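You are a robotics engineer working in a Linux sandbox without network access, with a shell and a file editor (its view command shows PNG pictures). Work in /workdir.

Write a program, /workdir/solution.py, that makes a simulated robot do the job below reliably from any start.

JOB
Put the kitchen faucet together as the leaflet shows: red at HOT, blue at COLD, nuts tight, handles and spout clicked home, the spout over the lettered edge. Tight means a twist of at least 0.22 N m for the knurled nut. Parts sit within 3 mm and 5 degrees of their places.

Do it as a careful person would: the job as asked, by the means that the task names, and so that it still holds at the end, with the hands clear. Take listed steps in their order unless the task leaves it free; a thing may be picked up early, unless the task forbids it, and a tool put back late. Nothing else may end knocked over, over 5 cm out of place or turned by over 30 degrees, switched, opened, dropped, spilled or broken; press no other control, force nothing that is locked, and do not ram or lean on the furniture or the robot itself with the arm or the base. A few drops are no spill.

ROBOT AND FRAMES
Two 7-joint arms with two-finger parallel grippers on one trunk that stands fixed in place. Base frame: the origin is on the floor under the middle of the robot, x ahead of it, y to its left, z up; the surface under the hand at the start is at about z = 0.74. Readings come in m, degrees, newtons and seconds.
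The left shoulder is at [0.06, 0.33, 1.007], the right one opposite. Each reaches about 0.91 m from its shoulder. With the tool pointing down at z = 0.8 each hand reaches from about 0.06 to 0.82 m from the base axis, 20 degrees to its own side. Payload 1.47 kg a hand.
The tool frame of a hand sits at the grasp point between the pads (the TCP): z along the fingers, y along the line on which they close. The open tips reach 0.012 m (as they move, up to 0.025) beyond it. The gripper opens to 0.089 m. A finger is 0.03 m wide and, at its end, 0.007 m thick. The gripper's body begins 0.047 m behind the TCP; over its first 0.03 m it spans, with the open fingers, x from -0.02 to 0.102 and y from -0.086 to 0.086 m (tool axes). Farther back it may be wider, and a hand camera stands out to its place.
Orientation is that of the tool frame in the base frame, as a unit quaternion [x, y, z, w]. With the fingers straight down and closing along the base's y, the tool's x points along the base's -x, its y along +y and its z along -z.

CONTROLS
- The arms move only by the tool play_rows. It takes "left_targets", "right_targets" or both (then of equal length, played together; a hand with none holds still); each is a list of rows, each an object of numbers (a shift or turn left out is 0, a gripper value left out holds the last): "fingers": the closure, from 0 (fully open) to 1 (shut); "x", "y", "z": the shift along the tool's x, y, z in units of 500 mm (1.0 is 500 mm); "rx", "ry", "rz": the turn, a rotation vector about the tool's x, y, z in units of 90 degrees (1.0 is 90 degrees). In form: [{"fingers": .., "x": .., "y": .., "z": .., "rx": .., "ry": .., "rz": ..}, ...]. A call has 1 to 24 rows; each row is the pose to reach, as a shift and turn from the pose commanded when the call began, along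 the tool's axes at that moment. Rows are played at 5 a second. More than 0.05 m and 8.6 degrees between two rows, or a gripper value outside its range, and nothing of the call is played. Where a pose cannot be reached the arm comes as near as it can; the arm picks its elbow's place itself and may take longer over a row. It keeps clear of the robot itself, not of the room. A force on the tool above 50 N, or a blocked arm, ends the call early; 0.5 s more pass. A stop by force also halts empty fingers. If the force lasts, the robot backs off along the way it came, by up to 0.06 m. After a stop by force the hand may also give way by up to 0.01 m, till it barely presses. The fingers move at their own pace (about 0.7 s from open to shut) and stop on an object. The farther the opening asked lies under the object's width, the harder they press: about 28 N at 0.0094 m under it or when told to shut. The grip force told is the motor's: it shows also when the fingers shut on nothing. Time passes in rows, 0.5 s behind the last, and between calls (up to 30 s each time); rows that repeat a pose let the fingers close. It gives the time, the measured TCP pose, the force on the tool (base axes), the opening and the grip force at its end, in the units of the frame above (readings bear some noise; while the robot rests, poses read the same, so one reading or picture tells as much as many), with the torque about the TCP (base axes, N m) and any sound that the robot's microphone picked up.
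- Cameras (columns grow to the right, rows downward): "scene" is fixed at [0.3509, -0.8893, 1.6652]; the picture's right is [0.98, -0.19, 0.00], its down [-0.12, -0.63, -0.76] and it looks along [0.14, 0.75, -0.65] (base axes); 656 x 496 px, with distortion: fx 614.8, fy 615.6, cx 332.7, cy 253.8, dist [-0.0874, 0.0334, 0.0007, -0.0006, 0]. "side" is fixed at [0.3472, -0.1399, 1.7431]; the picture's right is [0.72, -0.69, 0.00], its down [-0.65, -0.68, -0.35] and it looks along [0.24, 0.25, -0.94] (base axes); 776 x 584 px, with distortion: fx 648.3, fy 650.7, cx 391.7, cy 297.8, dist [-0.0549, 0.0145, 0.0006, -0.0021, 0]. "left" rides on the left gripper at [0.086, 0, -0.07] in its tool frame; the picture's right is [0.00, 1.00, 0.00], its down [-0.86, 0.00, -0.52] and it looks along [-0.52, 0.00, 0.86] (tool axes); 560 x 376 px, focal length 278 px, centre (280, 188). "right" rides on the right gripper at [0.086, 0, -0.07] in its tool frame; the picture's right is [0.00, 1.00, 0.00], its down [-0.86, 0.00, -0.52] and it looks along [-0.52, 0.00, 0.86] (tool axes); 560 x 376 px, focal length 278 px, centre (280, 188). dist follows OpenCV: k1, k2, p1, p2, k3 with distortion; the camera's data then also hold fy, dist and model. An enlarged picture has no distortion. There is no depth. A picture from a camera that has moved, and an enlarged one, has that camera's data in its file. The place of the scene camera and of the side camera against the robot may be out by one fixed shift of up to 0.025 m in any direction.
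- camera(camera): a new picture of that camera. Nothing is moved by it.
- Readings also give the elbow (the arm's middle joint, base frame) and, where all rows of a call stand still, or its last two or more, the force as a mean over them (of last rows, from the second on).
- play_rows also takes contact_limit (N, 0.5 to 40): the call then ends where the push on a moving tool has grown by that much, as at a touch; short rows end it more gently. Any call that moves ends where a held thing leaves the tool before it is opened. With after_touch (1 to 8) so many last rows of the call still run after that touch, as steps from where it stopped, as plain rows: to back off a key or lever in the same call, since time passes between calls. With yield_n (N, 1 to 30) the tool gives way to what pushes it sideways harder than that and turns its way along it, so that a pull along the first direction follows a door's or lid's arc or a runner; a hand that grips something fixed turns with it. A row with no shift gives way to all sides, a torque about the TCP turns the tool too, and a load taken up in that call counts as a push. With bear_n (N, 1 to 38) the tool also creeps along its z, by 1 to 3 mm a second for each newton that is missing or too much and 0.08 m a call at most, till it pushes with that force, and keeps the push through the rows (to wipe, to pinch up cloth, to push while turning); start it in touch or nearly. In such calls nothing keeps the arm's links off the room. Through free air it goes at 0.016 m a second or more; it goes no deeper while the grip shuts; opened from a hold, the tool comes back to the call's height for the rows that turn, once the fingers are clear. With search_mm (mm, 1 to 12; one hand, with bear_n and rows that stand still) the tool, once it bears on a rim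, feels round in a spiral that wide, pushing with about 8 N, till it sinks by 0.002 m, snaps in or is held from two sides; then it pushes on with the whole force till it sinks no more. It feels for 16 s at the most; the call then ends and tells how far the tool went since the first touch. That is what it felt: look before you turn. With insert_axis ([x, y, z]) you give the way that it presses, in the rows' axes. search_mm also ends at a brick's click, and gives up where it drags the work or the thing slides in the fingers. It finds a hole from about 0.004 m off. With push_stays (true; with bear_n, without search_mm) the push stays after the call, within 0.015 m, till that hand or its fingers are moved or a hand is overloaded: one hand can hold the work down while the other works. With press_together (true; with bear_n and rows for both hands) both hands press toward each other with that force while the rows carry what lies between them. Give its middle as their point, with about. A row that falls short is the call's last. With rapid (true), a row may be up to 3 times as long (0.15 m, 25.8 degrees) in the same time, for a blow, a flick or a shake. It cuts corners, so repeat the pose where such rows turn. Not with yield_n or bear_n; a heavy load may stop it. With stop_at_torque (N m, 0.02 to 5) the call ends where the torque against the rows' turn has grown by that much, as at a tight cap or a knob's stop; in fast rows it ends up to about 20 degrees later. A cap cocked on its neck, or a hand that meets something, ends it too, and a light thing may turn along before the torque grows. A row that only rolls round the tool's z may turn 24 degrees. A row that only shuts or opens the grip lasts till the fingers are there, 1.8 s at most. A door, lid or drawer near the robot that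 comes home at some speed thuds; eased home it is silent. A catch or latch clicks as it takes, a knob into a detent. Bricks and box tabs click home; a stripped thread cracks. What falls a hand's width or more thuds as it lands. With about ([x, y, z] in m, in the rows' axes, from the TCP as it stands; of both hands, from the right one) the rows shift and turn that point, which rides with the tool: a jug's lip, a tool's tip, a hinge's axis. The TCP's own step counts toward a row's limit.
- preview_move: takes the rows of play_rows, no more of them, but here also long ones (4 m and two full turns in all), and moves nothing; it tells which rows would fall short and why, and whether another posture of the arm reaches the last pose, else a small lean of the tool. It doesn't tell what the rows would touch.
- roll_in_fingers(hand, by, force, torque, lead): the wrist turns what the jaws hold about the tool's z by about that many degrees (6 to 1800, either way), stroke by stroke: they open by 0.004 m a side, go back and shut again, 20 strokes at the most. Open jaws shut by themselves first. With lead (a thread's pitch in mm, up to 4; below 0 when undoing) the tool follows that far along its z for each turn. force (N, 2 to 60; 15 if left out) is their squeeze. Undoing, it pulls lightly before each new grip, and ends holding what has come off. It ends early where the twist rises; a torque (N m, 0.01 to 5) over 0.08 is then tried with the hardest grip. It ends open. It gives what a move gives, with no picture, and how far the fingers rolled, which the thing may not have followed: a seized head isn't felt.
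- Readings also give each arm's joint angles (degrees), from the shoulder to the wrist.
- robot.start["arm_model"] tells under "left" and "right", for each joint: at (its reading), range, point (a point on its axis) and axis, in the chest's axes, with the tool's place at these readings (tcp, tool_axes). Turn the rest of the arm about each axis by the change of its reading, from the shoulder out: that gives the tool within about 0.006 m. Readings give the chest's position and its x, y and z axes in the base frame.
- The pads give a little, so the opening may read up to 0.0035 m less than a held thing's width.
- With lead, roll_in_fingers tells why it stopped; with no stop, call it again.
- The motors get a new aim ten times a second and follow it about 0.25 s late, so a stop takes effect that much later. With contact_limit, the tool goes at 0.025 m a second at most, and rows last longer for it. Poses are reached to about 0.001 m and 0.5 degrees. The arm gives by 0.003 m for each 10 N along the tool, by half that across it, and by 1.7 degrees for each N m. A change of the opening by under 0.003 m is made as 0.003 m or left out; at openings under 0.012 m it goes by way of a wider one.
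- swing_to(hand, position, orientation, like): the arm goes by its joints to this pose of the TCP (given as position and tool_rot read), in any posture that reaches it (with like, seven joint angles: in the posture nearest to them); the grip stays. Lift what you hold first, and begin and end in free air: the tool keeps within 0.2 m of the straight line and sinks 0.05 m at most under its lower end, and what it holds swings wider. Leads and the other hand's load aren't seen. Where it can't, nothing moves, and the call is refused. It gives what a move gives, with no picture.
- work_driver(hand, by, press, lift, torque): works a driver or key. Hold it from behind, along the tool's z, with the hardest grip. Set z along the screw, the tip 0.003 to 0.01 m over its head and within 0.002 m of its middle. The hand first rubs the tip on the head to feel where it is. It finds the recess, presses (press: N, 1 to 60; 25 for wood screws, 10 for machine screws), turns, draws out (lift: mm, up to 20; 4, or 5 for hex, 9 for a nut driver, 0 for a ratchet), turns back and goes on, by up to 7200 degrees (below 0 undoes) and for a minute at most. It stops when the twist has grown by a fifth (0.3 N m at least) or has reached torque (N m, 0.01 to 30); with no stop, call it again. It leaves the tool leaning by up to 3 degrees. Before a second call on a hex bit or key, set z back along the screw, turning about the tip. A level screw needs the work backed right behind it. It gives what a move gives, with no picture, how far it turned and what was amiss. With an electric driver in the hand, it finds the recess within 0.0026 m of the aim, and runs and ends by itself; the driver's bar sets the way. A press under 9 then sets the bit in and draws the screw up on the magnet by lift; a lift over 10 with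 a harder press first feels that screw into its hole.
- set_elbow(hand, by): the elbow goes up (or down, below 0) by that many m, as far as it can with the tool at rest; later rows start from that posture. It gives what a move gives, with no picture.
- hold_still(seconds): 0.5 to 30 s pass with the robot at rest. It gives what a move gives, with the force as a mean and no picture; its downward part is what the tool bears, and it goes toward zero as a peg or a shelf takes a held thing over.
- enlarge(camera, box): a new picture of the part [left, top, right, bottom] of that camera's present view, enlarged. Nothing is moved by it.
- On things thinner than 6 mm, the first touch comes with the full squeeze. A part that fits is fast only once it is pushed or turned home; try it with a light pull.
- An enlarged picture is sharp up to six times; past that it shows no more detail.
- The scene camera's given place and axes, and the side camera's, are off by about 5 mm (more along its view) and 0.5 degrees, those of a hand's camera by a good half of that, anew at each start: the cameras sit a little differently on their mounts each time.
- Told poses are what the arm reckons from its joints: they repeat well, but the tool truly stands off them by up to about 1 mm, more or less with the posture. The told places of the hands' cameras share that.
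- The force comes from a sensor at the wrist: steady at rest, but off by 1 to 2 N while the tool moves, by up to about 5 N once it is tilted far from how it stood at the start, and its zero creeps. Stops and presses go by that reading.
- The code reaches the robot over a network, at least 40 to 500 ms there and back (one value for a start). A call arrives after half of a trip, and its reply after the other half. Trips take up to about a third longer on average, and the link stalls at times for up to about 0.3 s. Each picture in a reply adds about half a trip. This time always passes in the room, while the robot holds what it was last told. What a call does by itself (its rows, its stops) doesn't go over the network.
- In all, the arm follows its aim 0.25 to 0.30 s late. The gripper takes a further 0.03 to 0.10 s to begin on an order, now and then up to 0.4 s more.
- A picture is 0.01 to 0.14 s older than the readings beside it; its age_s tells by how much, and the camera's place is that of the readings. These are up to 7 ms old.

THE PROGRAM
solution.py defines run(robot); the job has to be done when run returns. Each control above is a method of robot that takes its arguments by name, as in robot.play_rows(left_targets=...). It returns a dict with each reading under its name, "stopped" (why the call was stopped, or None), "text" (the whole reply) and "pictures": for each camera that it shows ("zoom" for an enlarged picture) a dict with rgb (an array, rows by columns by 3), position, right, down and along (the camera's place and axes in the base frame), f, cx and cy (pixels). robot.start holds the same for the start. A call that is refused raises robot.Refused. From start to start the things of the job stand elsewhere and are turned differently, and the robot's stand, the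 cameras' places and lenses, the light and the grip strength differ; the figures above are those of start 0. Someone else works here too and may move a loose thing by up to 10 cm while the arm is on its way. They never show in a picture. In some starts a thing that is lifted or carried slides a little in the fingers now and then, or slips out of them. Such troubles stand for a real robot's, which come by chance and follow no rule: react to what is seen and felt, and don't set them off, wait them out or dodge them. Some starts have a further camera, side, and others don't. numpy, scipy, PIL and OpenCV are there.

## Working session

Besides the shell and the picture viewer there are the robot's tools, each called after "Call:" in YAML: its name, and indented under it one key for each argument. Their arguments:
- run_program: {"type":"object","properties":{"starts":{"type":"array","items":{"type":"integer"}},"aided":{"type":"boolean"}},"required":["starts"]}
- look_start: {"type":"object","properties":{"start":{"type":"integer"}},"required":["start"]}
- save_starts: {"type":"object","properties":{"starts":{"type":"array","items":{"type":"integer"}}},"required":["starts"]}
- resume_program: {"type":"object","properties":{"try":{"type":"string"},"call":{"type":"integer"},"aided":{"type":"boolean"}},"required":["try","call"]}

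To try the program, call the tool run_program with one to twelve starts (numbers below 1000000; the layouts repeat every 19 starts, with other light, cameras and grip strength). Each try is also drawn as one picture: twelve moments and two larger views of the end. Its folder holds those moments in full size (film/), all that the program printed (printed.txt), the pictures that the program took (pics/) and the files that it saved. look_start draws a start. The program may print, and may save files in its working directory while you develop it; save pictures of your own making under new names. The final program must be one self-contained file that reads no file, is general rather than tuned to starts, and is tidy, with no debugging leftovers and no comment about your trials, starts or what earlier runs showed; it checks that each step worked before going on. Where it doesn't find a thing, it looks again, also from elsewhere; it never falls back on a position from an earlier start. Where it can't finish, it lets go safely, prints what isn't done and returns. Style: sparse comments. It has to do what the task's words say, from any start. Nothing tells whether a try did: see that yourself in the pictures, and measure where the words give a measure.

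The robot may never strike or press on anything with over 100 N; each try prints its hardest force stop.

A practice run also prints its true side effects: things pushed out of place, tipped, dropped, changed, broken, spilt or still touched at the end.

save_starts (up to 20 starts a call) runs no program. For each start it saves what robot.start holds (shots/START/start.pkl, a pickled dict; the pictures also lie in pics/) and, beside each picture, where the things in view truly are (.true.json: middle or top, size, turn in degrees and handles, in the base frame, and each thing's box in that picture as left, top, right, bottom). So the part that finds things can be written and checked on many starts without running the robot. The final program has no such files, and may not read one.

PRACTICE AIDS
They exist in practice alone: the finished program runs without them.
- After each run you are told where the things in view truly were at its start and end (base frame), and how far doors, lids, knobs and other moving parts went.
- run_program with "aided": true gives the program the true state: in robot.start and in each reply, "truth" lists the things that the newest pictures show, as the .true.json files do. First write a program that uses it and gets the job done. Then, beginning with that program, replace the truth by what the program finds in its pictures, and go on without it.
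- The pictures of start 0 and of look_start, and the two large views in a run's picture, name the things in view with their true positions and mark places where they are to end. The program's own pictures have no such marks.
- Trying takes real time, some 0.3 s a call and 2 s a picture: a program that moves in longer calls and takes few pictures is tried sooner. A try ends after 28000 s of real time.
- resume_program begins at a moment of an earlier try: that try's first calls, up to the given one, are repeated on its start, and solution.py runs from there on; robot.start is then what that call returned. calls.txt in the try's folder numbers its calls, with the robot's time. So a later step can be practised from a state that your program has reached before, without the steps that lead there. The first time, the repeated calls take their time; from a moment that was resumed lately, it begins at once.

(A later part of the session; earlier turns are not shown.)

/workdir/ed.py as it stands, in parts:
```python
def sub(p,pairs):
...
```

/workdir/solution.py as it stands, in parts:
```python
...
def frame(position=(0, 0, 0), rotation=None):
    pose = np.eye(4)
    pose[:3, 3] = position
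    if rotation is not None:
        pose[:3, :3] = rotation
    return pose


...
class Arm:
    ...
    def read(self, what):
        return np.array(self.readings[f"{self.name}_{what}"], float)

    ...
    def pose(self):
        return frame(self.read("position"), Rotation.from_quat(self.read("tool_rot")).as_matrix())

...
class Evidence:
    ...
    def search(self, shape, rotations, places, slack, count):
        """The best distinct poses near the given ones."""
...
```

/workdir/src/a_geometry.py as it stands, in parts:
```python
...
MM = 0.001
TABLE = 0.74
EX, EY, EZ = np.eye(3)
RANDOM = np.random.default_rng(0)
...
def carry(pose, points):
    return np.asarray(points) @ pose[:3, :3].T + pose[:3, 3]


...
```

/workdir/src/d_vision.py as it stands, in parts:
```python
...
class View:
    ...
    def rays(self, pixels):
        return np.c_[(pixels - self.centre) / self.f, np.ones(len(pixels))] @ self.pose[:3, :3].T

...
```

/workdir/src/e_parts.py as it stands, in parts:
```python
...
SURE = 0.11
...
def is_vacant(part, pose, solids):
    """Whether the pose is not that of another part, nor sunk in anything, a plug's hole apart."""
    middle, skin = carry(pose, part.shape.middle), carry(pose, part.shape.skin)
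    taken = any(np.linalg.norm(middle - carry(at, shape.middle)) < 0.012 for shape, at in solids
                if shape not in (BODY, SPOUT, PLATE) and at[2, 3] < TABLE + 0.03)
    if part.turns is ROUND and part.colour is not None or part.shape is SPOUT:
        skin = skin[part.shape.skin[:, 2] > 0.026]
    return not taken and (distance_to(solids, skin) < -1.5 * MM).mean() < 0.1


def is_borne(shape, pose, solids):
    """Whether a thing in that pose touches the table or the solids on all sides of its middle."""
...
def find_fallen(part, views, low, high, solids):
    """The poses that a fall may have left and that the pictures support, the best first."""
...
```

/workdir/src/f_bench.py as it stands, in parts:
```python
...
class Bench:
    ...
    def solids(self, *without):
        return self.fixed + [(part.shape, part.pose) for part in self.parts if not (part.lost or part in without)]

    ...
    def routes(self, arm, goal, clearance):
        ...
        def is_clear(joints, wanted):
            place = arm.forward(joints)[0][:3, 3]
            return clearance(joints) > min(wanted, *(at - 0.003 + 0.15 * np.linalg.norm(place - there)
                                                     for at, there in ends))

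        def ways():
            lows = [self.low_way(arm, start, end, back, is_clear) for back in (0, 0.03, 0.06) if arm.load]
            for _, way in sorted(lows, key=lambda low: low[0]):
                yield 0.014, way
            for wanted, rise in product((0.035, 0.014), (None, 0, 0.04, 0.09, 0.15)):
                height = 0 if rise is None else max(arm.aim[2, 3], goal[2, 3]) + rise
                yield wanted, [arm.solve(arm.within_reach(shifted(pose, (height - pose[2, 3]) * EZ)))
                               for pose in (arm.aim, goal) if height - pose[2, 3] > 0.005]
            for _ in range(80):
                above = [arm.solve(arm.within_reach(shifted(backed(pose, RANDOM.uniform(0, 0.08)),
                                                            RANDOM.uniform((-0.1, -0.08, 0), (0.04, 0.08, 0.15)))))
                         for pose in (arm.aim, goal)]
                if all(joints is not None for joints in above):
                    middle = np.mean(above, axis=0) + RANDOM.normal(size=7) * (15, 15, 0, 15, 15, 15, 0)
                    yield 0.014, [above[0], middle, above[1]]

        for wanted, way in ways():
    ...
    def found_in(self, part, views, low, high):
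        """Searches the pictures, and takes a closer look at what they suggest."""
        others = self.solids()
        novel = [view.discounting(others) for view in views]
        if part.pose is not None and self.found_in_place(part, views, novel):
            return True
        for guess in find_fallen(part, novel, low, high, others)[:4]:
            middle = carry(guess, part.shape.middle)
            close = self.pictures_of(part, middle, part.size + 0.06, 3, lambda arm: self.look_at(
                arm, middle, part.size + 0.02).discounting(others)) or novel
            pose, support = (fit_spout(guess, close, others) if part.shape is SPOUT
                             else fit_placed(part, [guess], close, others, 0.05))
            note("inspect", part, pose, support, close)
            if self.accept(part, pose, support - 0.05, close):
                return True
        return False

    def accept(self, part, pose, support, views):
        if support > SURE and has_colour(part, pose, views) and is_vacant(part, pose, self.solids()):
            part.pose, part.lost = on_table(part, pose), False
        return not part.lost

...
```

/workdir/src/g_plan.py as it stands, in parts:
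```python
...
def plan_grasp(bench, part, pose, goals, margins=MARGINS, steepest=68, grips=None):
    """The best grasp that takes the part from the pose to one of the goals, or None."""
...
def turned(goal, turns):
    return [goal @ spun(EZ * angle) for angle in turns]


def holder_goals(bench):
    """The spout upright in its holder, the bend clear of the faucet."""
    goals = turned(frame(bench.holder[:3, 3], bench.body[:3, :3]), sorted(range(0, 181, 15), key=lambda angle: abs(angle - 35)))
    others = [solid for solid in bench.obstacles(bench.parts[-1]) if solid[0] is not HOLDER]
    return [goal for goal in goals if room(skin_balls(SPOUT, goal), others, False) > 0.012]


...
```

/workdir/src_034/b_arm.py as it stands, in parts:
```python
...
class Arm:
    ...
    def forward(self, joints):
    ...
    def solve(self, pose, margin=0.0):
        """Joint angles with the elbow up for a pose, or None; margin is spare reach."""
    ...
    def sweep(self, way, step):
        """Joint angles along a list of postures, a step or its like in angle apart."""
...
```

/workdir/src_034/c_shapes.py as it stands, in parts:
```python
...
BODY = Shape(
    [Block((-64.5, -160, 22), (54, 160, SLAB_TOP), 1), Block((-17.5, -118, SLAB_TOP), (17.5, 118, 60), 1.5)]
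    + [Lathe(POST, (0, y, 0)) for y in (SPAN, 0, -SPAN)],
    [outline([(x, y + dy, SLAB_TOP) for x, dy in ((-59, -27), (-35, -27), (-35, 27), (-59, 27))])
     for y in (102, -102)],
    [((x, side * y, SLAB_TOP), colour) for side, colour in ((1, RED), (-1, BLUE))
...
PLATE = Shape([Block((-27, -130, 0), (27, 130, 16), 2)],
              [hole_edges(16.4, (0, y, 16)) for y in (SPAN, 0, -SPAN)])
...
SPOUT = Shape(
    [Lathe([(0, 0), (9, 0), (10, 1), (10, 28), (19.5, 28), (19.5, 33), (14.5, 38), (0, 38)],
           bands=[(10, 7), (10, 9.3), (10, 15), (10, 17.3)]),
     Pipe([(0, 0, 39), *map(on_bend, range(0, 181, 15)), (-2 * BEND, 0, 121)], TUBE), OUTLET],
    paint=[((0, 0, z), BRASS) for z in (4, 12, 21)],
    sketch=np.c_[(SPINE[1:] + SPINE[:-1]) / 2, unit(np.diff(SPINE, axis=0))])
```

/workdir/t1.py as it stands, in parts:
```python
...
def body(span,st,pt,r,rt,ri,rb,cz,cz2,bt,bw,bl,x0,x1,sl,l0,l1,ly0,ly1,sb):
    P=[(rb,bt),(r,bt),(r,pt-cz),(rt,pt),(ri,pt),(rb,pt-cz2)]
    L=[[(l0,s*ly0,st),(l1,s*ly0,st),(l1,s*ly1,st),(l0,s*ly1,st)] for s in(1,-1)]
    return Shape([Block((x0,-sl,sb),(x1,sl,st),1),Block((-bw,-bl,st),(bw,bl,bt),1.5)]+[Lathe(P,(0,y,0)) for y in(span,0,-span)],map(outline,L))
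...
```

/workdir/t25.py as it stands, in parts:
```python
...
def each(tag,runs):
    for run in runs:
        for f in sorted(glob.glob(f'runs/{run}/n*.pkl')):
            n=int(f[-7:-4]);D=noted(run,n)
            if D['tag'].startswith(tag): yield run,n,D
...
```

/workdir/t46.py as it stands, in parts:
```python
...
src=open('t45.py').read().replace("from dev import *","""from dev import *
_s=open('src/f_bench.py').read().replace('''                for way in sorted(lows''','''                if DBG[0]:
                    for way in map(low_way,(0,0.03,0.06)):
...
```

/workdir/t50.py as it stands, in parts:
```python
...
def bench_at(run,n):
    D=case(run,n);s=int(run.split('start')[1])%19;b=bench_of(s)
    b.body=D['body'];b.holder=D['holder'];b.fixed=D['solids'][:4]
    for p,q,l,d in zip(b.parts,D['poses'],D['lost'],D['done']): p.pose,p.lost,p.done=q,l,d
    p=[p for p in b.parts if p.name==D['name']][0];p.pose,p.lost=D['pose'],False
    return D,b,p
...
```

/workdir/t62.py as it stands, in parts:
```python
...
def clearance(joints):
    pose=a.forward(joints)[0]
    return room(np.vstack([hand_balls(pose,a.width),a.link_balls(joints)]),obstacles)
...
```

```bash
cd /workdir && cp -r src src_035 && cat > e1.py <<'E'
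from ed import sub
sub('src/f_bench.py',[
('''        def ways():
            lows =''','''        def into_the_open(joints):
            way = [joints]
            for _ in range(150):
                if clearance(way[-1]) > 0.06:
                    break
                step = arm.solve(arm.forward(way[-1] + RANDOM.normal(size=7) * (3, 3, 0, 5, 5, 5, 7))[0])
                if step is not None and clearance(step) > clearance(way[-1]) + 0.002 and all(
                        is_clear(each, 0.014) for each in arm.sweep([way[-1], step], 0.008)):
                    way.append(step)
            return way

        def detour(first, last):
            return (first + last) / 2 + RANDOM.normal(size=7) * (15, 15, 0, 15, 15, 15, 0)

        def ways():
            lows ='''),
('''                    middle = np.mean(above, axis=0) + RANDOM.normal(size=7) * (15, 15, 0, 15, 15, 15, 0)
                    yield 0.014, [above[0], middle, above[1]]
''','''                    yield 0.014, [above[0], detour(*above), above[1]]
            for _ in range(10):
                out, into = into_the_open(start), into_the_open(end)
                for _ in range(8):
                    yield 0.014, [*out[1:], detour(out[-1], into[-1]), *into[:0:-1]]
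''')])
sub('src/e_parts.py',[
('''    middle, skin = carry(pose, part.shape.middle), carry(pose, part.shape.skin)
    taken = any(np.linalg.norm(middle - carry(at, shape.middle)) < 0.012 for shape, at in solids
                if shape not in (BODY, SPOUT, PLATE) and at[2, 3] < TABLE + 0.03)
''','''    middle, skin = carry(pose, part.shape.middle), carry(pose, part.shape.skin) + 2 * MM * EZ
    taken = part.shape is not SPOUT and any(
        np.linalg.norm(middle - carry(at, shape.middle)) < 0.012 for shape, at in solids
        if shape not in (BODY, SPOUT, PLATE) and at[2, 3] < TABLE + 0.03)
''')])
E
python e1.py && python t62.py | tail -8 | head -3; grep -v "register\|  push\|rolled\|travel" runs/035_start82/notes.txt | grep "cold nut" | cut -c1-200 | head -30;  grep -v "register\|  push\|rolled\|travel" runs/035_start84/notes.txt | cut -c1-200 | head -20
```

```text
[-30.237  -39.9717   0.     137.5905  -0.0046  82.3839 -90.2508]
[array([ 31.8512,  54.2668,   0.    ,  47.5824, -25.2668,  94.6859, 123.9548]), array([ 36.2423,  51.1715,   0.    ,  37.0267, -16.817 ,  84.9504, 126.8375]), array([20.4413, 24.9697,  0.    , 65.9238, -9.9284, 79.6424, 18.2933]), array([-30.237 , -39.9717,   0.    , 137.5905,  -0.0046,  82.3839, -90.2508])] 1.74190354347229
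20 3 [np.float64(0.011), np.float64(0.047), np.float64(0.085)] [0.6595 0.0077 1.0007] 0.11753606796264648
DROPS [np.str_('hot handle'), np.str_('hot nut'), np.str_('cold nut'), np.str_('hot cartridge')]
   take cold nut right 0.064 [0. 0. 0.] 0.000 0.000 [ 0.65 -0.17  0.82]
  confirm#20 cold nut s=0.46 d=[0.27 0.03 0.  ] r=[0. 0. 0.] yaw 5.1 tilt 0.0 | true-fit [-0.11 -0.49  0.15] yaw -154.0 tilt 0
DROPPED cold nut from [ 632.86 -119.27  890.85]
   TROUBLE the cold nut slipped out of the fingers
  search#21 cold nut s=0.00 d=[0. 0. 0.] r=[0. 0. 0.] yaw 1.1 tilt 0.3 | true-fit [  6.06   0.1  -74.75] yaw -155.0 tilt 0
  in place#22 cold nut s=0.03 d=[ 11.23 -49.42 -58.34] r=[ 0.31  0.13 -0.01] yaw 1.1 tilt 0.0 | true-fit [ -5.18  49.52 -16.41] yaw -155.0 tilt 0
  inspect#22 cold nut s=0.44 d=[  5.82  -0.32 -76.58] r=[  0.33   0.08 -15.02] yaw -13.9 tilt 0.0 | true-fit [0.23 0.42 1.83] yaw -155.0 tilt 0
  inspect#23 cold nut s=0.21 d=[  5.92   0.02 -78.45] r=[-177.95   25.09   -0.26] yaw -17.2 tilt 180.0 | true-fit [0.14 0.08 3.7 ] yaw -155.0 tilt 0
  overlook#24 cold nut s=0.00 d=[0. 0. 0.] r=[0. 0. 0.] yaw 1.1 tilt 0.3 | true-fit [  6.06   0.1  -74.75] yaw -155.0 tilt 0
  in place#25 cold nut s=0.04 d=[ 15.05 -59.79 -64.13] r=[0.31 0.13 0.21] yaw 1.3 tilt 0.0 | true-fit [ -8.99  59.89 -10.62] yaw -155.0 tilt 0
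  inspect#25 cold nut s=0.38 d=[  6.09  -0.2  -76.72] r=[ 0.32  0.1  -7.91] yaw -6.8 tilt 0.0 | true-fit [-0.03  0.31  1.97] yaw -155.0 tilt 0
  inspect#26 cold nut s=0.05 d=[-267.7   565.84 -128.54] r=[55.14 87.43 85.88] yaw 114.3 tilt 90.0 | true-fit [ 284.76 -414.74   64.79] yaw 103.0 tilt 0
  inspect#27 cold nut s=0.03 d=[ -45.63 -117.53 -128.88] r=[ 67.46 -73.38 -74.27] yaw -96.0 tilt 90.0 | true-fit [ 51.69 117.63  54.13] yaw -155.0 tilt 0
  inspect#28 cold nut s=0.08 d=[  49.34  227.32 -126.92] r=[115.27   0.94  -0.6 ] yaw -0.2 tilt 115.0 | true-fit [-32.28 -76.22  63.17] yaw 103.0 tilt 0
  overlook#29 cold nut s=0.00 d=[0. 0. 0.] r=[0. 0. 0.] yaw 1.1 tilt 0.3 | true-fit [  6.06   0.1  -74.75] yaw -155.0 tilt 0
  in place#30 cold nut s=0.04 d=[ 21.01 -57.5  -67.24] r=[ 0.31  0.13 -0.07] yaw 1.0 tilt 0.0 | true-fit [-14.95  57.6   -7.51] yaw -155.0 tilt 0
  inspect#30 cold nut s=0.39 d=[  6.    -0.2  -76.87] r=[  0.33   0.08 -17.31] yaw -16.2 tilt 0.0 | true-fit [0.05 0.3  2.12] yaw -155.0 tilt 0
  inspect#31 cold nut s=0.06 d=[ 115.78   -6.81 -117.67] r=[-147.86   43.9    80.79] yaw -42.4 tilt 124.2 | true-fit [-109.72    6.91   42.91] yaw -155.0 tilt 0
  inspect#32 cold nut s=0.18 d=[ -54.82   18.02 -125.68] r=[ 83.3  -95.25 -48.45] yaw -94.5 tilt 119.3 | true-fit [ 60.88 -17.91  50.93] yaw -155.0 tilt 0
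   TROUBLE the cold nut needs another look before it can be gripped
  search#33 cold nut s=0.00 d=[0. 0. 0.] r=[0. 0. 0.] yaw -94.5 tilt 119.3 | true-fit [ 60.88 -17.91  50.93] yaw -155.0 tilt 0
  in place#34 cold nut s=0.11 d=[-0.38  2.09 -0.84] r=[ 0.03 -3.83 -0.21] yaw -95.2 tilt 123.2 | true-fit [ 61.26 -20.    51.77] yaw -155.0 tilt 0
  inspect#34 cold nut s=0.42 d=[ 60.57 -18.39  49.31] r=[-70.56 102.26  41.47] yaw -11.9 tilt 0.0 | true-fit [0.31 0.48 1.62] yaw -155.0 tilt 0
  inspect#35 cold nut s=0.02 d=[ 2.05 23.61 -1.69] r=[ 7.33 -4.09  3.3 ] yaw -91.4 tilt 123.3 | true-fit [ 58.83 -41.52  52.62] yaw -155.0 tilt 0
  inspect#36 cold nut s=0.17 d=[ 1.29 37.92 -5.34] r=[ 0.9  -3.4   1.56] yaw -93.3 tilt 122.7 | true-fit [ 59.59 -55.83  56.27] yaw -155.0 tilt 0
   TROUBLE the cold nut needs another look before it can be gripped
  search#37 cold nut s=0.00 d=[0. 0. 0.] r=[0. 0. 0.] yaw -93.3 tilt 122.7 | true-fit [ 59.59 -55.83  56.27] yaw -155.0 tilt 0
  in place#38 cold nut s=0.12 d=[1.62 0.08 0.04] r=[ 0.   0.  -1.9] yaw -95.2 tilt 122.7 | true-fit [ 57.97 -55.91  56.23] yaw -155.0 tilt 0
  inspect#38 cold nut s=0.41 d=[ 59.31 -56.2   54.42] r=[-91.31  93.14  49.08] yaw 5.7 tilt 0.0 | true-fit [0.27 0.36 1.85] yaw -155.0 tilt 0
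DROPS [np.str_('cold handle'), np.str_('cold nut'), np.str_('spout'), np.str_('cold cartridge')]
   fixtures [  50.33 -225.34    0.  ] [  0.51 225.41   0.  ]
   take spout right 0.040 [0. 0. 0.] 47.673 45.000 [ 0.7  -0.3   0.74]
  confirm#0 spout s=0.17 d=[-1.15  0.17  0.  ] r=[ 0.    0.   -0.15] yaw -90.8 tilt 92.6 | true-fit [1.45 0.31 7.26] yaw -7.0 tilt 94
   gripped 0.018 0.018 27.9 [-0.1 -1.2  0.9]
DROPPED spout from [ 659.19 -316.7   909.47]
   TROUBLE the spout slipped out of the fingers
  search#1 spout s=0.00 d=[0. 0. 0.] r=[0. 0. 0.] yaw -92.4 tilt 92.1 | true-fit [  32.81   17.8  -154.67] yaw -12.0 tilt 94
  in place#2 spout s=0.01 d=[ 6.59 -1.55 -2.25] r=[11.37 -1.07 -3.96] yaw -96.4 tilt 92.4 | true-fit [  26.21   19.35 -152.42] yaw -12.0 tilt 94
  inspect#2 spout s=0.21 d=[  32.67   17.08 -155.63] r=[15.56 -2.33 -2.29] yaw -94.9 tilt 93.5 | true-fit [0.13 0.72 0.96] yaw -12.0 tilt 94
  overlook#3 spout s=0.00 d=[0. 0. 0.] r=[0. 0. 0.] yaw -92.4 tilt 92.1 | true-fit [  32.81   17.8  -154.67] yaw -12.0 tilt 94
  in place#4 spout s=0.03 d=[1.47 9.   0.13] r=[ 8.4  10.44  3.21] yaw -86.9 tilt 81.7 | true-fit [  31.34    8.8  -154.8 ] yaw -12.0 tilt 94
  overlook#4 spout s=0.00 d=[0. 0. 0.] r=[0. 0. 0.] yaw -92.4 tilt 92.1 | true-fit [  32.81   17.8  -154.67] yaw -12.0 tilt 94
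  in place#5 spout s=0.00 d=[-4.38  2.58 -1.36] r=[12.12  5.69  2.22] yaw -89.1 tilt 86.3 | true-fit [  37.19   15.22 -153.31] yaw -12.0 tilt 94
  overlook#5 spout s=0.00 d=[0. 0. 0.] r=[0. 0. 0.] yaw -92.4 tilt 92.1 | true-fit [  32.81   17.8  -154.67] yaw -12.0 tilt 94
  in place#6 spout s=0.02 d=[-1.9  -2.44  2.06] r=[ 2.57 13.76  0.33] yaw -88.3 tilt 78.3 | true-fit [  34.7    20.23 -156.73] yaw -12.0 tilt 94
```

```bash
cd /workdir && cat > e2.py <<'E'
from ed import sub
sub('src/f_bench.py',[
('''        for guess in find_fallen(part, novel, low, high, others)[:4]:
''','''        tried = []
        for guess in find_fallen(part, novel, low, high, others)[:4]:
'''),
('''            if self.accept(part, pose, support - 0.05, close):
                return True
        return False
''','''            tried.append((pose, support - 0.05, close))
            if support > 2.5 * SURE and self.accept(part, *tried[-1]):
                return True
        return any(self.accept(part, *each) for each in sorted(tried, key=lambda each: -each[1]))
''')])
E
python e2.py && cat > t63.py <<'E'
from t50 import *
for run,n in (('035_start82',22),('035_start82',23),('035_start82',32),('035_start82',36),('035_start84',2)):
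    D,b,p=bench_at(run,n)
    print(run,n,p.name,is_vacant(p,p.pose,b.solids(p)),is_borne(p.shape,p.pose,b.solids(p)))
    if (run,n) in (('035_start82',22),('035_start84',2)):
        goals=turned(b.body@p.seat,p.turns) if p.shape is not SPOUT else holder_goals(b)
        g=plan_grasp(b,p,p.pose,goals)
        print('  grasp',g and (g.arm.name,g.opening,g.way_out))
E
python t63.py; cat x_drop.py
```

```text
035_start82 22 cold nut True True
  grasp ('right', np.float64(0.054000000000000006), array([0., 0., 0.]))
035_start82 23 cold nut False True
035_start82 32 cold nut True True
035_start82 36 cold nut True False
035_start84 2 spout True True
  grasp ('right', np.float64(0.031), array([0., 0., 0.]))
# dev hook: lets some parts fall on their way
import zlib as _z
_X=dict(rng=None,todo=None)
_fol=Arm.follow
def _f(self,poses,width=None,**o):
    J=_D['job']
    if _X['rng'] is None:
        _X['rng']=np.random.default_rng(_z.crc32(J.robot.start['pictures']['scene']['rgb'].tobytes()))
        _X['todo']=list(_X['rng'].choice([p.name for p in J.parts[1:]],4,replace=False));_p('DROPS',_X['todo'])
    if self.load and self.load.name in _X['todo'] and not o and len(poses)>5 and (len(poses)<21 or _X['rng'].random()<0.7):
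        _X['todo'].remove(self.load.name)
        k=int(_X['rng'].integers(1,len(poses)))
        _fol(self,poses[:k],width)
        w=self.width
        self.robot.play_rows(**self.targets([self.aim],w+0.02))
        self.robot.hold_still(seconds=0.5)
        r=self.robot.play_rows(**self.targets([self.aim],0))
        _p('DROPPED',self.load.name,'from',self.load.middle/MM)
        self.readings.update(r)
        self.check_hold('left the tool')
    return _fol(self,poses,width,**o)
Arm.follow=_f
```

```bash
cd /workdir && cat final.py && python final.py && cat > lint.py <<'E'
import ast,re,collections
s=open('solution.py').read();t=ast.parse(s)
words=collections.Counter(re.findall(r'[A-Za-z_]\w*',s))
for n in ast.walk(t):
    names=[]
    if isinstance(n,(ast.FunctionDef,ast.ClassDef)): names=[n.name]
    elif isinstance(n,(ast.Import,ast.ImportFrom)): names=[(a.asname or a.name).split('.')[0] for a in n.names]
    elif isinstance(n,ast.Name) and isinstance(n.ctx,ast.Store): names=[n.id]
    elif isinstance(n,ast.Attribute) and isinstance(n.ctx,ast.Store): names=[n.attr]
    for k in names:
        if words[k]<2 and not k.startswith('_') and k!='run': print('unused',k,n.lineno)
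for f in ast.walk(t):
    if isinstance(f,ast.FunctionDef):
        st={n.id for n in ast.walk(f) if isinstance(n,ast.Name) and isinstance(n.ctx,ast.Store)}|{a.arg for a in f.args.args}
        ld={n.id for n in ast.walk(f) if isinstance(n,ast.Name) and isinstance(n.ctx,ast.Load)}
        for k in st-ld-{'_','self'}: print('local unused',f.name,k,f.lineno)
for i,l in enumerate(s.split('\n'),1):
    if len(l)>120: print('long',i,len(l))
    if l!=l.rstrip(): print('trailing',i)
print(re.findall(r'\n\n\n\n+',s).__len__(),'triple blanks;',len(s.split('\n')),'lines')
print([l for l in s.split('\n') if re.search(r'\bopen\(|pickle|truth|note\(|start\d',l)])
print([l.strip() for l in s.split('\n') if 'print(' in l])
E
python lint.py; sed -n 1,40p solution.py
```

```text
import glob,re,ast
text=''.join(open(f).read() for f in sorted(glob.glob('src/*.py')))
lines=[l for l in text.split('\n') if not re.match(r'\s*note\(',l)]
text='\n'.join(lines).rstrip('\n')+'\n'
text=text.replace('''                except Trouble as trouble:
                    tries += 1''','''                except Trouble:
                    tries += 1''')
text=text.replace('''        text = self.call("preview_move", **self.targets(poses))["text"]
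        return "every row is in reach" in text''','''        return "every row is in reach" in self.call("preview_move", **self.targets(poses))["text"]''')
assert 'note(' not in text
ast.parse(text)
open('solution.py','w').write(text)
print(len(text.split('\n')),'lines; longest',max(map(len,text.split('\n'))))
2366 lines; longest 128
unused rays 582
long 1854 128
0 triple blanks; 2366 lines
[]
['print(trouble)', 'print(trouble)', 'print(hopeless)', 'print("not done: " + ", ".join(undone) if undone else "the faucet is together")']
"""Puts the kitchen faucet together: deck plate, cartridges, nuts, handles, collar, spout."""
from collections import namedtuple
from copy import copy
from functools import lru_cache
from itertools import combinations, product

import cv2
import numpy as np
from scipy.ndimage import maximum_filter1d
from scipy.optimize import least_squares
from scipy.spatial import ConvexHull
from scipy.spatial.distance import cdist
from scipy.spatial.transform import Rotation

MM = 0.001
TABLE = 0.74
EX, EY, EZ = np.eye(3)
RANDOM = np.random.default_rng(0)


class Trouble(Exception):
    """A step did not work; it may be tried again."""


class Hopeless(Exception):
    """The job cannot go on."""


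# Pictures that show too little can leave a computation with nothing to work on.
MISHAPS = (Trouble, ValueError, IndexError, cv2.error)


# ---------------------------------------------------------------- geometry

def unit(v):
    v = np.asarray(v, float)
    return v / np.maximum(np.linalg.norm(v, axis=-1, keepdims=True), 1e-12)


def turn(vector):
```

```bash
cd /workdir && cat src/d_vision.py; grep -n "rays" src/*.py
```

```text
# ---------------------------------------------------------------- pictures

class View:
    """A picture with its camera; `free` is how many millimetres it sees before the robot is in the way."""

    def __init__(self, picture, hand=None, mount=np.eye(4)):
        self.rgb, self.f, self.hand = picture["rgb"], float(picture["f"]), hand
        self.centre = np.array([picture["cx"], picture["cy"]]) - 0.5
        axes = np.stack([picture["right"], picture["down"], picture["along"]], axis=1)
        self.told = frame(picture["position"], Rotation.from_matrix(axes).as_matrix())
        self.free = np.pad(np.full(np.array(self.rgb.shape[:2]) - 6, 9000, np.uint16), 3)
        self.novel, self.levels = np.ones_like(self.free, np.uint8), {}
        self.set_mount(mount)

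    @property
    def clear(self):
        return (self.free > 2000).astype(np.uint8)

    def set_mount(self, mount):
        self.pose = self.told @ mount
        self.eye = self.pose[:3, 3]

    def project(self, points):
        local = (points - self.eye) @ self.pose[:3, :3]
        depth = np.maximum(local[..., 2], 1e-3)
        return self.centre + self.f * local[..., :2] / depth[..., None], depth

    def rays(self, pixels):
        return np.c_[(pixels - self.centre) / self.f, np.ones(len(pixels))] @ self.pose[:3, :3].T

    def shows(self, points):
        pixels, depth = self.project(points)
        return depth < sample(self.free, pixels, cv2.INTER_NEAREST) * MM

    def hide(self, balls):
        pixels, depth = self.project(balls[:, :3])
        for k in np.argsort(-depth):
            if depth[k] > balls[k, 3] and abs(pixels[k]).max() < 1e4:
                radius = (balls[k, 3] + 1.5 * MM) * self.f / depth[k]
                cv2.circle(self.free, pixels[k].astype(int).tolist(), int(radius), round(depth[k] / MM), -1)

    def discounting(self, solids):
        """A copy in which the edges of known solids do not pass for those of anything else."""
        view = copy(self)
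        view.novel = self.novel.copy()
        for shape, pose in solids:
            points = self.contour(place_edges(pose, shape.edges))
            (pixels, depth), seen = self.project(points), in_sight(self, points, solids)
            joined = seen[1:] & seen[:-1] & (np.linalg.norm(np.diff(points, axis=0), axis=1) < 0.012)
            for k in np.flatnonzero(joined):
                ends = pixels[k:k + 2].round().astype(int).tolist()
                cv2.line(view.novel, *ends, 0, int(2 * MM * self.f / depth[k]) + 1)
        return view

    def level(self, k):
        """The picture, halved k times."""
        if k not in self.levels:
            self.levels[k] = (cv2.pyrDown(self.level(k - 1) if k > 1 else self.rgb) if k
                              else cv2.GaussianBlur(self.rgb, (0, 0), 0.6))
        return self.levels[k]

    def contour(self, edges):
        return edges[:, :3] + edges[:, 6:] * unit(np.cross(edges[:, 3:6], self.eye - edges[:, :3]))


def sample(image, pixels, how=cv2.INTER_LINEAR):
    grid = np.clip(pixels, -1e4, 1e4).astype(np.float32).reshape(-1, 2)
    count = len(grid)
    grid = np.vstack([grid, np.zeros((512 - count % 512, 2), np.float32)]).reshape(-1, 512, 2)
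    values = cv2.remap(image, grid, None, how)
    return values.reshape(-1, *image.shape[2:])[:count].reshape(pixels.shape[:-1] + image.shape[2:])


def distance_to(solids, points, within=0.02):
    result = np.full(len(points), 1.0)
    for shape, pose in solids:
        result = np.minimum(result, shape.distance(carry(inverse(pose), points), within))
    return result


SIGHT_STEPS = np.r_[0.8, 1.6, 2.6, 4, 6, 8.5, 11.5, np.arange(15, 80, 5.0), np.arange(80, 200, 12.0)] * MM


def in_sight(view, points, solids):
    seen = view.shows(points)
    steps = points[seen, None] + SIGHT_STEPS[:, None] * unit(view.eye - points[seen])[:, None]
    depth = distance_to(solids, steps.reshape(-1, 3), 0).reshape(-1, len(SIGHT_STEPS))
    seen[seen] = depth.min(1) > -0.25 * MM
    return seen


def edge_candidates(view, edges, spread):
    """For each sample: the picture's edges across it, as offsets in metres and weights."""
    points = view.contour(edges)
    pixels, depth = view.project(points)
    along = unit(view.project(points + 1e-4 * edges[:, 3:6])[0] - pixels)
    normals = np.stack([-along[:, 1], along[:, 0]], axis=1)
    normals[((pixels - view.project(edges[:, :3])[0]) * normals).sum(1) < 0] *= -1
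    scale = view.f / depth
    k = int(np.clip(np.floor(np.log2(min(spread, 2.5 * MM) * np.median(scale) / 1.6)), 0, 3))
    per_metre = np.median(scale) / 2 ** k
    reach = int(np.ceil((3 * spread + 4 * MM) * per_metre)) + 2
    steps = np.arange(-reach, reach + 1.0)
    spots = pixels[:, None] / 2 ** k + steps[:, None] * normals[:, None]
    strips = [sample(view.level(k), spots + tap * along[:, None]).astype(np.float32) for tap in (-1.5, 0, 1.5)]
    profile = sum(strips) / 3
    across = (((profile[:, 2:] - profile[:, :-2]) / 2) ** 2).mean(2)
    askew = (((strips[2] - strips[0])[:, 1:-1] / 3) ** 2).mean(2)
    strength = np.sqrt(across)
    before, here, after = strength[:, :-2], strength[:, 1:-1], strength[:, 2:]
    peak = (here >= before) & (here > after)
    shift = np.where(peak, 0.5 * (before - after) / np.minimum(before - 2 * here + after, -1e-6), 0)
    weights = peak * (np.maximum(across - 5 * askew, 0) / (across + FAINT ** 2))[:, 1:-1]
    weights *= sample(view.novel, spots[:, 2:-2] * 2 ** k, cv2.INTER_NEAREST)
    # Highlights run inside a shiny tube; its outline is the edge with none close outside it.
    outer = np.zeros_like(weights)
    for by in range(2, int(OUTER * MM * per_metre) + 1):
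        outer[:, :-by] = np.maximum(outer[:, :-by], weights[:, by:])
    weights *= 1 - 0.9 * outer * (abs(edges[:, 6:]) > 3 * MM)
    return pixels, normals / scale[:, None], (steps[2:-2] + shift) * 2 ** k / scale[:, None], weights


FAINT, OUTER = 1.8, 5


def fit_edges(build, slack, views, solids, spreads):
    """Moves the edges build(x, view) onto those of the pictures; slack is the prior on x.

    Returns x and the support: how much more edge lies on the samples than beside them.
    """
    size = len(slack)
    x, support, firmness = np.zeros(size), 0.0, np.diag((MM / np.array(slack, float)) ** 2)
    sight = {}
    for spread in np.array(spreads) * MM:
        found = []
        for view in views:
            edges = build(x, view)
            if view not in sight or spread > MM:
                sight[view] = in_sight(view, view.contour(edges), solids(x, view)) & (
                    np.linalg.norm(np.cross(edges[:, 3:6], unit(view.eye - edges[:, :3])), axis=1) > 0.25)
            seen = sight[view]
            if seen.sum() < 8:
                continue
            pixels, normals, offsets, weights = edge_candidates(view, edges[seen], spread)
            slopes = [((view.project(view.contour(build(x + step, view)[seen]))[0] - pixels) * normals).sum(1) / 0.1
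                      for step in np.eye(size) * 0.1]
            beside = sum((weights * np.exp(-0.5 * ((offsets - by) / spread) ** 2)).max(1) / 2
                         for by in (-2.5 * MM, 2.5 * MM))
            order = np.argsort(-weights * np.exp(-0.1 * (offsets / spread) ** 2), axis=1)[:, :3]
            found.append((np.reshape(slopes, (size, len(pixels))).T, np.take_along_axis(offsets, order, 1),
                          np.take_along_axis(weights, order, 1), beside))
        if not found:
            return x, 0.0
        slopes, offsets, weights, beside = (np.concatenate(part) for part in zip(*found))
        step = np.zeros(size)
        for _ in range(8):
            share = weights * np.exp(-0.5 * ((offsets - (slopes @ step)[:, None]) / spread) ** 2)
            trust = share.sum(1) + 1e-9
            target = (share * offsets).sum(1) / trust
            weighted = slopes.T * (trust / (trust + 0.3))
            step = np.linalg.solve(weighted @ slopes + firmness, weighted @ target - firmness @ x)
        x, support = x + step, float((share.max(1) - beside).sum() / (len(share) + 20))
    return x, support


# Slack along x, y, z in millimetres and about them in degrees.
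LYING, LOOSE = (20, 20, 0, 0, 0, 20), (2, 2, 2, 3, 3, 9)
FINE = (2, 1.2, 0.7, 0.5)


def fit(shape, pose, views, slack, spreads=FINE, others=(), pivot=None):
    """Fits a shape's pose to the pictures; returns it with its support. The slack is along the pivot's axes."""
    free = np.flatnonzero(slack)
    pivot = frame(carry(pose, shape.middle)) if pivot is None else pivot
    rest = inverse(pivot) @ pose
    cache = {}

    def moved(x):
        change = np.zeros(6)
        change[free] = x
        return pivot @ frame(change[:3] * MM, turn(change[3:])) @ rest

    def build(x, _):
        if x.tobytes() not in cache:
            cache[x.tobytes()] = place_edges(moved(x), shape.edges)
        return cache[x.tobytes()]

    x, support = fit_edges(build, np.array(slack)[free], views,
                           lambda x, _: [(shape, moved(x)), *others], spreads)
    return moved(x), support


def best_of(fits):
    return max(fits, key=lambda each: each[1])


def calibrate(views):
    """How the two hand cameras truly sit, and the points in space of features that views share."""
    sift = cv2.SIFT_create(400, contrastThreshold=0.02)
    features = []
    for view in views:
        grey, pixels, marks = cv2.cvtColor(view.rgb, cv2.COLOR_RGB2GRAY), [], []
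        for left, top in product((0, 560), (0, 376)):
            tile = np.s_[top:top + 376, left:left + 560]
            points, found = sift.detectAndCompute(grey[tile], view.clear[tile])
            pixels += [np.add(point.pt, (left - 0.25, top - 0.25)) for point in points]
            marks += list(found) if points else []
        features.append((np.c_[(pixels - view.centre) / view.f, np.ones(len(pixels))], marks))
    pairs = []
    for i, j in combinations(range(len(views)), 2):
        (rays_a, marks_a), (rays_b, marks_b) = features[i], features[j]
        likeness = unit(marks_a) @ unit(marks_b).T
        second, best = np.partition(likeness, -2, axis=1)[:, -2:].T
        pairs += [(i, j, rays_a[k], rays_b[likeness[k].argmax()])
                  for k in np.flatnonzero(1 - best < 0.62 * (1 - second))]
    if len(pairs) < 100:
        raise Trouble("too few features to calibrate the hand cameras")
    first, second, rays_a, rays_b = map(np.array, zip(*pairs))
    told = np.array([view.told for view in views])
    hands = [list(SIDES).index(view.hand) for view in views]

    def mounts(x):
        return np.array([frame(part[:3] * MM, turn(part[3:])) for part in x.reshape(2, 6)])

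    def meet(x):
        poses = told @ mounts(x)[hands]
        a = np.einsum("nij,nj->ni", poses[first, :3, :3], rays_a)
        b = np.einsum("nij,nj->ni", poses[second, :3, :3], rays_b)
        base, normal = poses[second, :3, 3] - poses[first, :3, 3], np.cross(a, b)
        square = (normal ** 2).sum(1)
        s, t = ((np.cross(base, ray) * normal).sum(1) / square for ray in (b, a))
        miss = (base * normal).sum(1) / np.sqrt(square) / np.hypot(s, t) * 556
        return miss, poses[first, :3, 3] + a * s[:, None], np.minimum(s, t)

    x = np.zeros(12)
    miss, points, depth = meet(x)
    good = (abs(miss) < 25) & (depth > 0.1) & (depth < 0.7) & (points[:, 2] > TABLE - 0.05)
    for scale in (4, 1.2, 0.5):
        x = least_squares(lambda x: np.r_[meet(x)[0][good], x * np.tile([0.1, 0.1, 0.1, 1, 1, 1], 2)], x,
                          loss="cauchy", f_scale=scale).x
    miss, points, _ = meet(x)
    return dict(zip(SIDES, mounts(x))), points[good & (abs(miss) < 1)]


def refit_mounts(mounts, body, views):
    """Refines the cameras' mounts with the faucet body, whose height is known, as the target."""
    def change(x, hand):
        part = x[6 * list(SIDES).index(hand):][:6]
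        return frame(part[:3] * MM, turn(part[3:]))

    def placed(x, view):
        moved = body @ frame([x[12] * MM, x[13] * MM, 0], turn(EZ * x[14]))
        return view.pose @ inverse(view.pose @ change(x, view.hand)) @ moved

    x, _ = fit_edges(lambda x, view: place_edges(placed(x, view), BODY.edges),
                     [0.5, 0.5, 2, 0.05, 0.05, 0.05] * 2 + [9] * 3, views,
                     lambda x, view: [(BODY, placed(x, view))], (2, 1.2, 0.7, 0.5, 0.4))
    return {hand: mounts[hand] @ change(x, hand) for hand in SIDES}


def coloured_areas(view):
    """Warm and cool colour that is wider than any part, in the picture halved twice."""
    logs = np.log(view.level(2) + 10.0)
    cool = logs[..., 2] - logs[..., 0]
    cool -= np.median(np.r_[cool[abs(cool) < 0.3], 0])
    size = int(0.034 * view.f / 4 / max(view.eye[2] - TABLE - 0.03, 0.1)) | 1
    disc = cv2.getStructuringElement(cv2.MORPH_ELLIPSE, (size, size))
    return [cv2.morphologyEx(cv2.medianBlur(np.uint8(sign * cool > 0.28), 5), cv2.MORPH_OPEN, disc)
            for sign in (-1, 1)]


def colour_shares(rgb):
    logs = np.log(rgb + 6.0)
    warm, cool = logs[..., 0] - logs[..., 1], logs[..., 2] - logs[..., 1]
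    return np.clip(np.stack([np.minimum((warm - 0.5) / 0.25, (cool + 0.5) / 0.2), (cool - 0.25) / 0.2,
                             np.minimum((-cool - 0.42) / 0.15, (0.62 - warm) / 0.1),
                             (40 - rgb.max(-1)) / 15], axis=-1), 0, 1)


def tint(shape, pose, views):
    """How much of each colour the pictures show at a shape's red or blue paint."""
    points = carry(pose, shape.paint[shape.colours <= BLUE])
    seen = [sample(view.level(0), view.project(points)[0])[view.shows(points)] for view in views]
    return colour_shares(np.vstack(seen).astype(float)).sum(0) / (sum(map(len, seen)) + 1e-9)


def edge_map(view, k):
    """The direction of the edges as a doubled angle, and how busy the picture is."""
    gx, gy = (cv2.Scharr(view.level(k).astype(np.float32), -1, *d, scale=1 / 32) for d in ((1, 0), (0, 1)))
    xx, xy, yy = (gx * gx).mean(2), (gx * gy).mean(2), (gy * gy).mean(2)
    return np.dstack([yy - xx, -2 * xy, xx + yy]) * (view.novel[::2 ** k, ::2 ** k] / (xx + yy + 3.0 ** 2))[..., None]


def explained_areas(view, k, known):
    """Where the picture shows wide colour that is not a known solid's, and where it shows those."""
    solid = np.zeros(view.level(k).shape[:2], np.uint8)
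    for shape, pose in known:
        for piece in shape.pieces if shape is not SPOUT else ():
            pixels, depth = view.project(view.contour(place_edges(pose, piece.edges)))
            if (depth > 0.05).any():
                cv2.fillConvexPoly(solid, cv2.convexHull((pixels[depth > 0.05] / 2 ** k).astype(np.int32)), 1)
    wide = cv2.resize(cv2.dilate(sum(coloured_areas(view)), None, iterations=2), solid.shape[::-1])
    return (wide > 0) & (cv2.dilate(solid, None, iterations=16 >> k) == 0), cv2.dilate(solid, None) > 0


def picture_features(view, blur, known):
    """Edges and colours, blurred by that many metres on the table, and the level that they are at."""
    blur *= view.f / max(view.eye[2] - TABLE - 0.03, 0.2)
    k = int(np.clip(np.floor(np.log2(blur / 1.5)), 0, 3))
    edges = edge_map(view, k)
    maps = np.dstack([edges, colour_shares(view.level(k).astype(np.float32)), np.ones_like(edges[..., 0])])
    maps *= view.clear[::2 ** k, ::2 ** k, None]
    if known:
        wide, solid = explained_areas(view, k, known)
        maps[wide] *= np.float32([0] * 7 + [0.3])
        maps[solid] *= np.float32([0.6] * 3 + [0.1] * 4 + [0.6])
    return [cv2.GaussianBlur(maps[..., i:i + 4], (0, 0), blur / 2 ** k) for i in (0, 4)], k


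def odd_spots(views, places, known, count):
    """The places where the pictures show edges of all directions that nothing known explains."""
    odd, seen = np.zeros((2, len(places)))
    for view in views:
        edges, (wide, solid) = edge_map(view, 1), explained_areas(view, 1, known)
        maps = np.dstack([edges, np.ones_like(edges[..., 0])]) * (view.clear[::2, ::2] * ~wide * ~solid)[..., None]
        maps = cv2.GaussianBlur(maps, (0, 0), 0.004 * view.f / max(view.eye[2] - TABLE - 0.03, 0.2))
        cos, sin, busy, weight = sample(maps, view.project(places + 0.014 * EZ)[0] / 2).T
        odd += np.sqrt(np.maximum(busy - np.hypot(cos, sin), 0) * weight)
        seen += weight
    places = places[np.argsort(-odd / (seen + 0.15 * len(views)))]
    return distinct(places, 0.045, count)


def distinct(places, apart, count):
    """The first of the places that lie apart from each other."""
    for _ in range(count):
        if len(places):
            yield places[0]
            places = places[np.linalg.norm(places - places[0], axis=1) > apart]


def best_shift(shape, pose, shifts, features):
    """The shifted pose whose visible edges match the views' features best, with its score."""
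    edges, score, count = place_edges(pose, shape.edges[::1 + len(shape.edges) // 150]), np.zeros(len(shifts)), 20
    for view, (maps, k) in features.items():
        seen = edges[in_sight(view, view.contour(edges), [(shape, pose)])]
        points = view.contour(seen)
        x, y = unit(view.project(points + 1e-4 * seen[:, 3:6])[0] - view.project(points)[0]).T
        found = sample(maps[0], view.project(points + shifts[:, None])[0] / 2 ** k)
        score += found[..., 0] @ (x * x - y * y) + found[..., 1] @ (2 * x * y)
        count += len(seen)
    return shifted(pose, shifts[score.argmax()]), score.max() / count


PAIRS = np.array([(0, 0), (1, 1), (2, 2), (0, 1), (0, 2), (1, 2)]).T


class Evidence:
    """What the pictures say about edges and colours, gathered in a grid of cells."""

    def __init__(self, views, low, high, step, known=()):
        self.low, self.high, self.step = np.array(low, float), np.array(high, float), step
        self.size = np.ceil((self.high - low) / step).astype(int) + 1
        cells = np.zeros((self.size.prod(), 13), np.float16)
        for view in views:
            maps, k = picture_features(view, 0.6 * step, known)
            right, down, along = view.pose[:3, :3].T.astype(np.float32)
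            for chunk, places in self.chunks(cells):
                pixels = view.project(places)[0].astype(np.float32)
                seen = np.flatnonzero(((pixels > 0) & (pixels < view.free.shape[::-1])).all(1))
                found = np.hstack([sample(half, pixels[seen] / 2 ** k) for half in maps])
                slant = ((pixels[seen] - view.centre) / view.f).astype(np.float32)
                u, v = right - slant[:, :1] * along, down - slant[:, 1:] * along
                a, b = found[:, :1] * u + found[:, 1:2] * v, found[:, 1:2] * u - found[:, :1] * v
                chunk[seen, :12] += np.hstack([a[:, PAIRS[0]] * u[:, PAIRS[1]] + b[:, PAIRS[0]] * v[:, PAIRS[1]],
                                               found[:, 2:]])
                chunk[seen, 12] = np.maximum(chunk[seen, 12], found[:, 3 + BRASS])
        for chunk, places in self.chunks(cells):
            chunk[:, 12] = chunk[:, 7 + BRASS] - chunk[:, 12]
            chunk[:, :12] /= chunk[:, 11:12] + 0.25 * len(views)
            chunk[distance_to(known, places, 0.002) < 0] = 0
        self.grain, self.busy, self.colours, self.brass = cells[:, :6], cells[:, 6], cells[:, 7:11], cells[:, 12]

    def place(self, cells):
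        return self.low + self.step * np.stack(np.unravel_index(cells, self.size), axis=-1)

    def chunks(self, cells):
        for first in range(0, len(cells), 20000):
            yield cells[first:first + 20000], self.place(np.arange(first, min(first + 20000, len(cells))))

    def cell(self, points):
        index = np.rint((points - self.low) / self.step).astype(np.int32)
        inside = ((index >= 0) & (index < self.size)).all(-1)
        return (index[..., 0] * self.size[1] + index[..., 1]) * self.size[2] + index[..., 2], inside

    def scores(self, shape, rotations, places):
        """How well the shape fits at each rotation and place (one place each)."""
        result = [np.zeros(0)]
        for first in range(0, len(places), 1000):
            spins, at = rotations[first:first + 1000].transpose(0, 2, 1), places[first:first + 1000, None]
            cells, inside = self.cell(at + shape.sketch[:, :3] @ spins)
            tangents = (shape.sketch[:, 3:6] @ spins).astype(np.float32)
            wanted = tangents[..., PAIRS[0]] * tangents[..., PAIRS[1]] * np.float32([1, 1, 1, 2, 2, 2])
            score = (np.einsum("nmc,nmc->nm", self.grain[cells * inside].astype(np.float32), wanted) * inside).mean(1)
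            if len(shape.paint):
                cells, inside = self.cell(at + shape.paint @ spins)
                score += 0.25 * (self.colours[cells * inside, shape.colours] * inside).mean(1)
            result.append(score)
        return np.concatenate(result)

    def search(self, shape, rotations, places, slack, count):
        """The best distinct poses near the given ones."""
        scores = self.scores(shape, rotations, places)
        order = np.argsort(-scores)[:20000]
        scores, rotations, places = scores[order], rotations[order], places[order]
        middles, found = places + rotations @ shape.middle, []
        while len(found) < 3 * count and scores.max(initial=-1) > -1:
            best = scores.argmax()
            rotation, middle = rotations[best], middles[best]
            alike = rotations[:, :, 2] @ rotation[:, 2] > 0.8
            scores[alike & (np.linalg.norm(middles - middle, axis=1) < 0.015)] = -1
            for share in (1, 0.7, 0.5, 0.3, 0.2):
                change = RANDOM.normal(size=(250, 6)) * slack * share * (np.arange(250) > 0)[:, None]
                spins = Rotation.from_rotvec(change[:, 3:], degrees=True).as_matrix() @ rotation
                tried = self.scores(shape, spins, middle + change[:, :3] * MM - spins @ shape.middle)
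                rotation, middle = spins[tried.argmax()], middle + change[tried.argmax(), :3] * MM
            found.append((tried.max(), frame(middle - rotation @ shape.middle, rotation)))
        poses = []
        for _, pose in sorted(found, key=lambda entry: -entry[0]):
            if all(gap(pose, other)[0] > 0.008 or angle_between(pose[:3, 2], other[:3, 2]) > 10 for other in poses):
                poses.append(pose)
        return poses[:count]

    def brass_spots(self, count):
        """Where two or more pictures agree on brass that nothing known explains."""
        return distinct(self.place(np.argsort(-self.brass)[:5000]), 0.02, count)

    def strands(self, count):
        """The cells that most look like a piece of tube, with its direction."""
        cells = np.argsort(-(self.grain ** 2) @ np.float32([1, 1, 1, 2, 2, 2]))[:5 * count]
        tensors = np.zeros((len(cells), 3, 3))
        tensors[:, PAIRS[1], PAIRS[0]] = self.grain[cells]
        strengths, directions = np.linalg.eigh(tensors)
        best = np.argsort(-strengths[:, 2])[:count]
        return self.place(cells[best]), directions[best, :, 2]


def each_with_each(rotations, places):
    return np.repeat(rotations, len(places), axis=0), np.tile(places, (len(rotations), 1))


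def yaws(angles):
    return np.array([turn(EZ * angle) for angle in angles])


def floor_grid(low, high, step):
    xs, ys = np.meshgrid(np.arange(low[0], high[0], step), np.arange(low[1], high[1], step))
    return np.c_[xs.ravel(), ys.ravel(), np.full(xs.size, TABLE)]


src/d_vision.py:28:    def rays(self, pixels):
src/d_vision.py:211:        (rays_a, marks_a), (rays_b, marks_b) = features[i], features[j]
src/d_vision.py:214:        pairs += [(i, j, rays_a[k], rays_b[likeness[k].argmax()])
src/d_vision.py:218:    first, second, rays_a, rays_b = map(np.array, zip(*pairs))
src/d_vision.py:227:        a = np.einsum("nij,nj->ni", poses[first, :3, :3], rays_a)
src/d_vision.py:228:        b = np.einsum("nij,nj->ni", poses[second, :3, :3], rays_b)
```

```bash
cd /workdir && cat > e3.py <<'E'
from ed import sub
sub('src/d_vision.py',[('''    def rays(self, pixels):
        return np.c_[(pixels - self.centre) / self.f, np.ones(len(pixels))] @ self.pose[:3, :3].T

''','')])
sub('src/g_plan.py',[('''    goals = turned(frame(bench.holder[:3, 3], bench.body[:3, :3]), sorted(range(0, 181, 15), key=lambda angle: abs(angle - 35)))
''','''    angles = sorted(range(0, 181, 15), key=lambda angle: abs(angle - 35))
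    goals = turned(frame(bench.holder[:3, 3], bench.body[:3, :3]), angles)
''')])
sub('src/f_bench.py',[('''        tried = []
        for guess''','''        tried = []
        for guess''')])
E
python e3.py && python final.py && python lint.py && cp solution.py final_036.py && cp -r src src_036
```

```text
2364 lines; longest 119
0 triple blanks; 2364 lines
[]
['print(trouble)', 'print(trouble)', 'print(hopeless)', 'print("not done: " + ", ".join(undone) if undone else "the faucet is together")']
```

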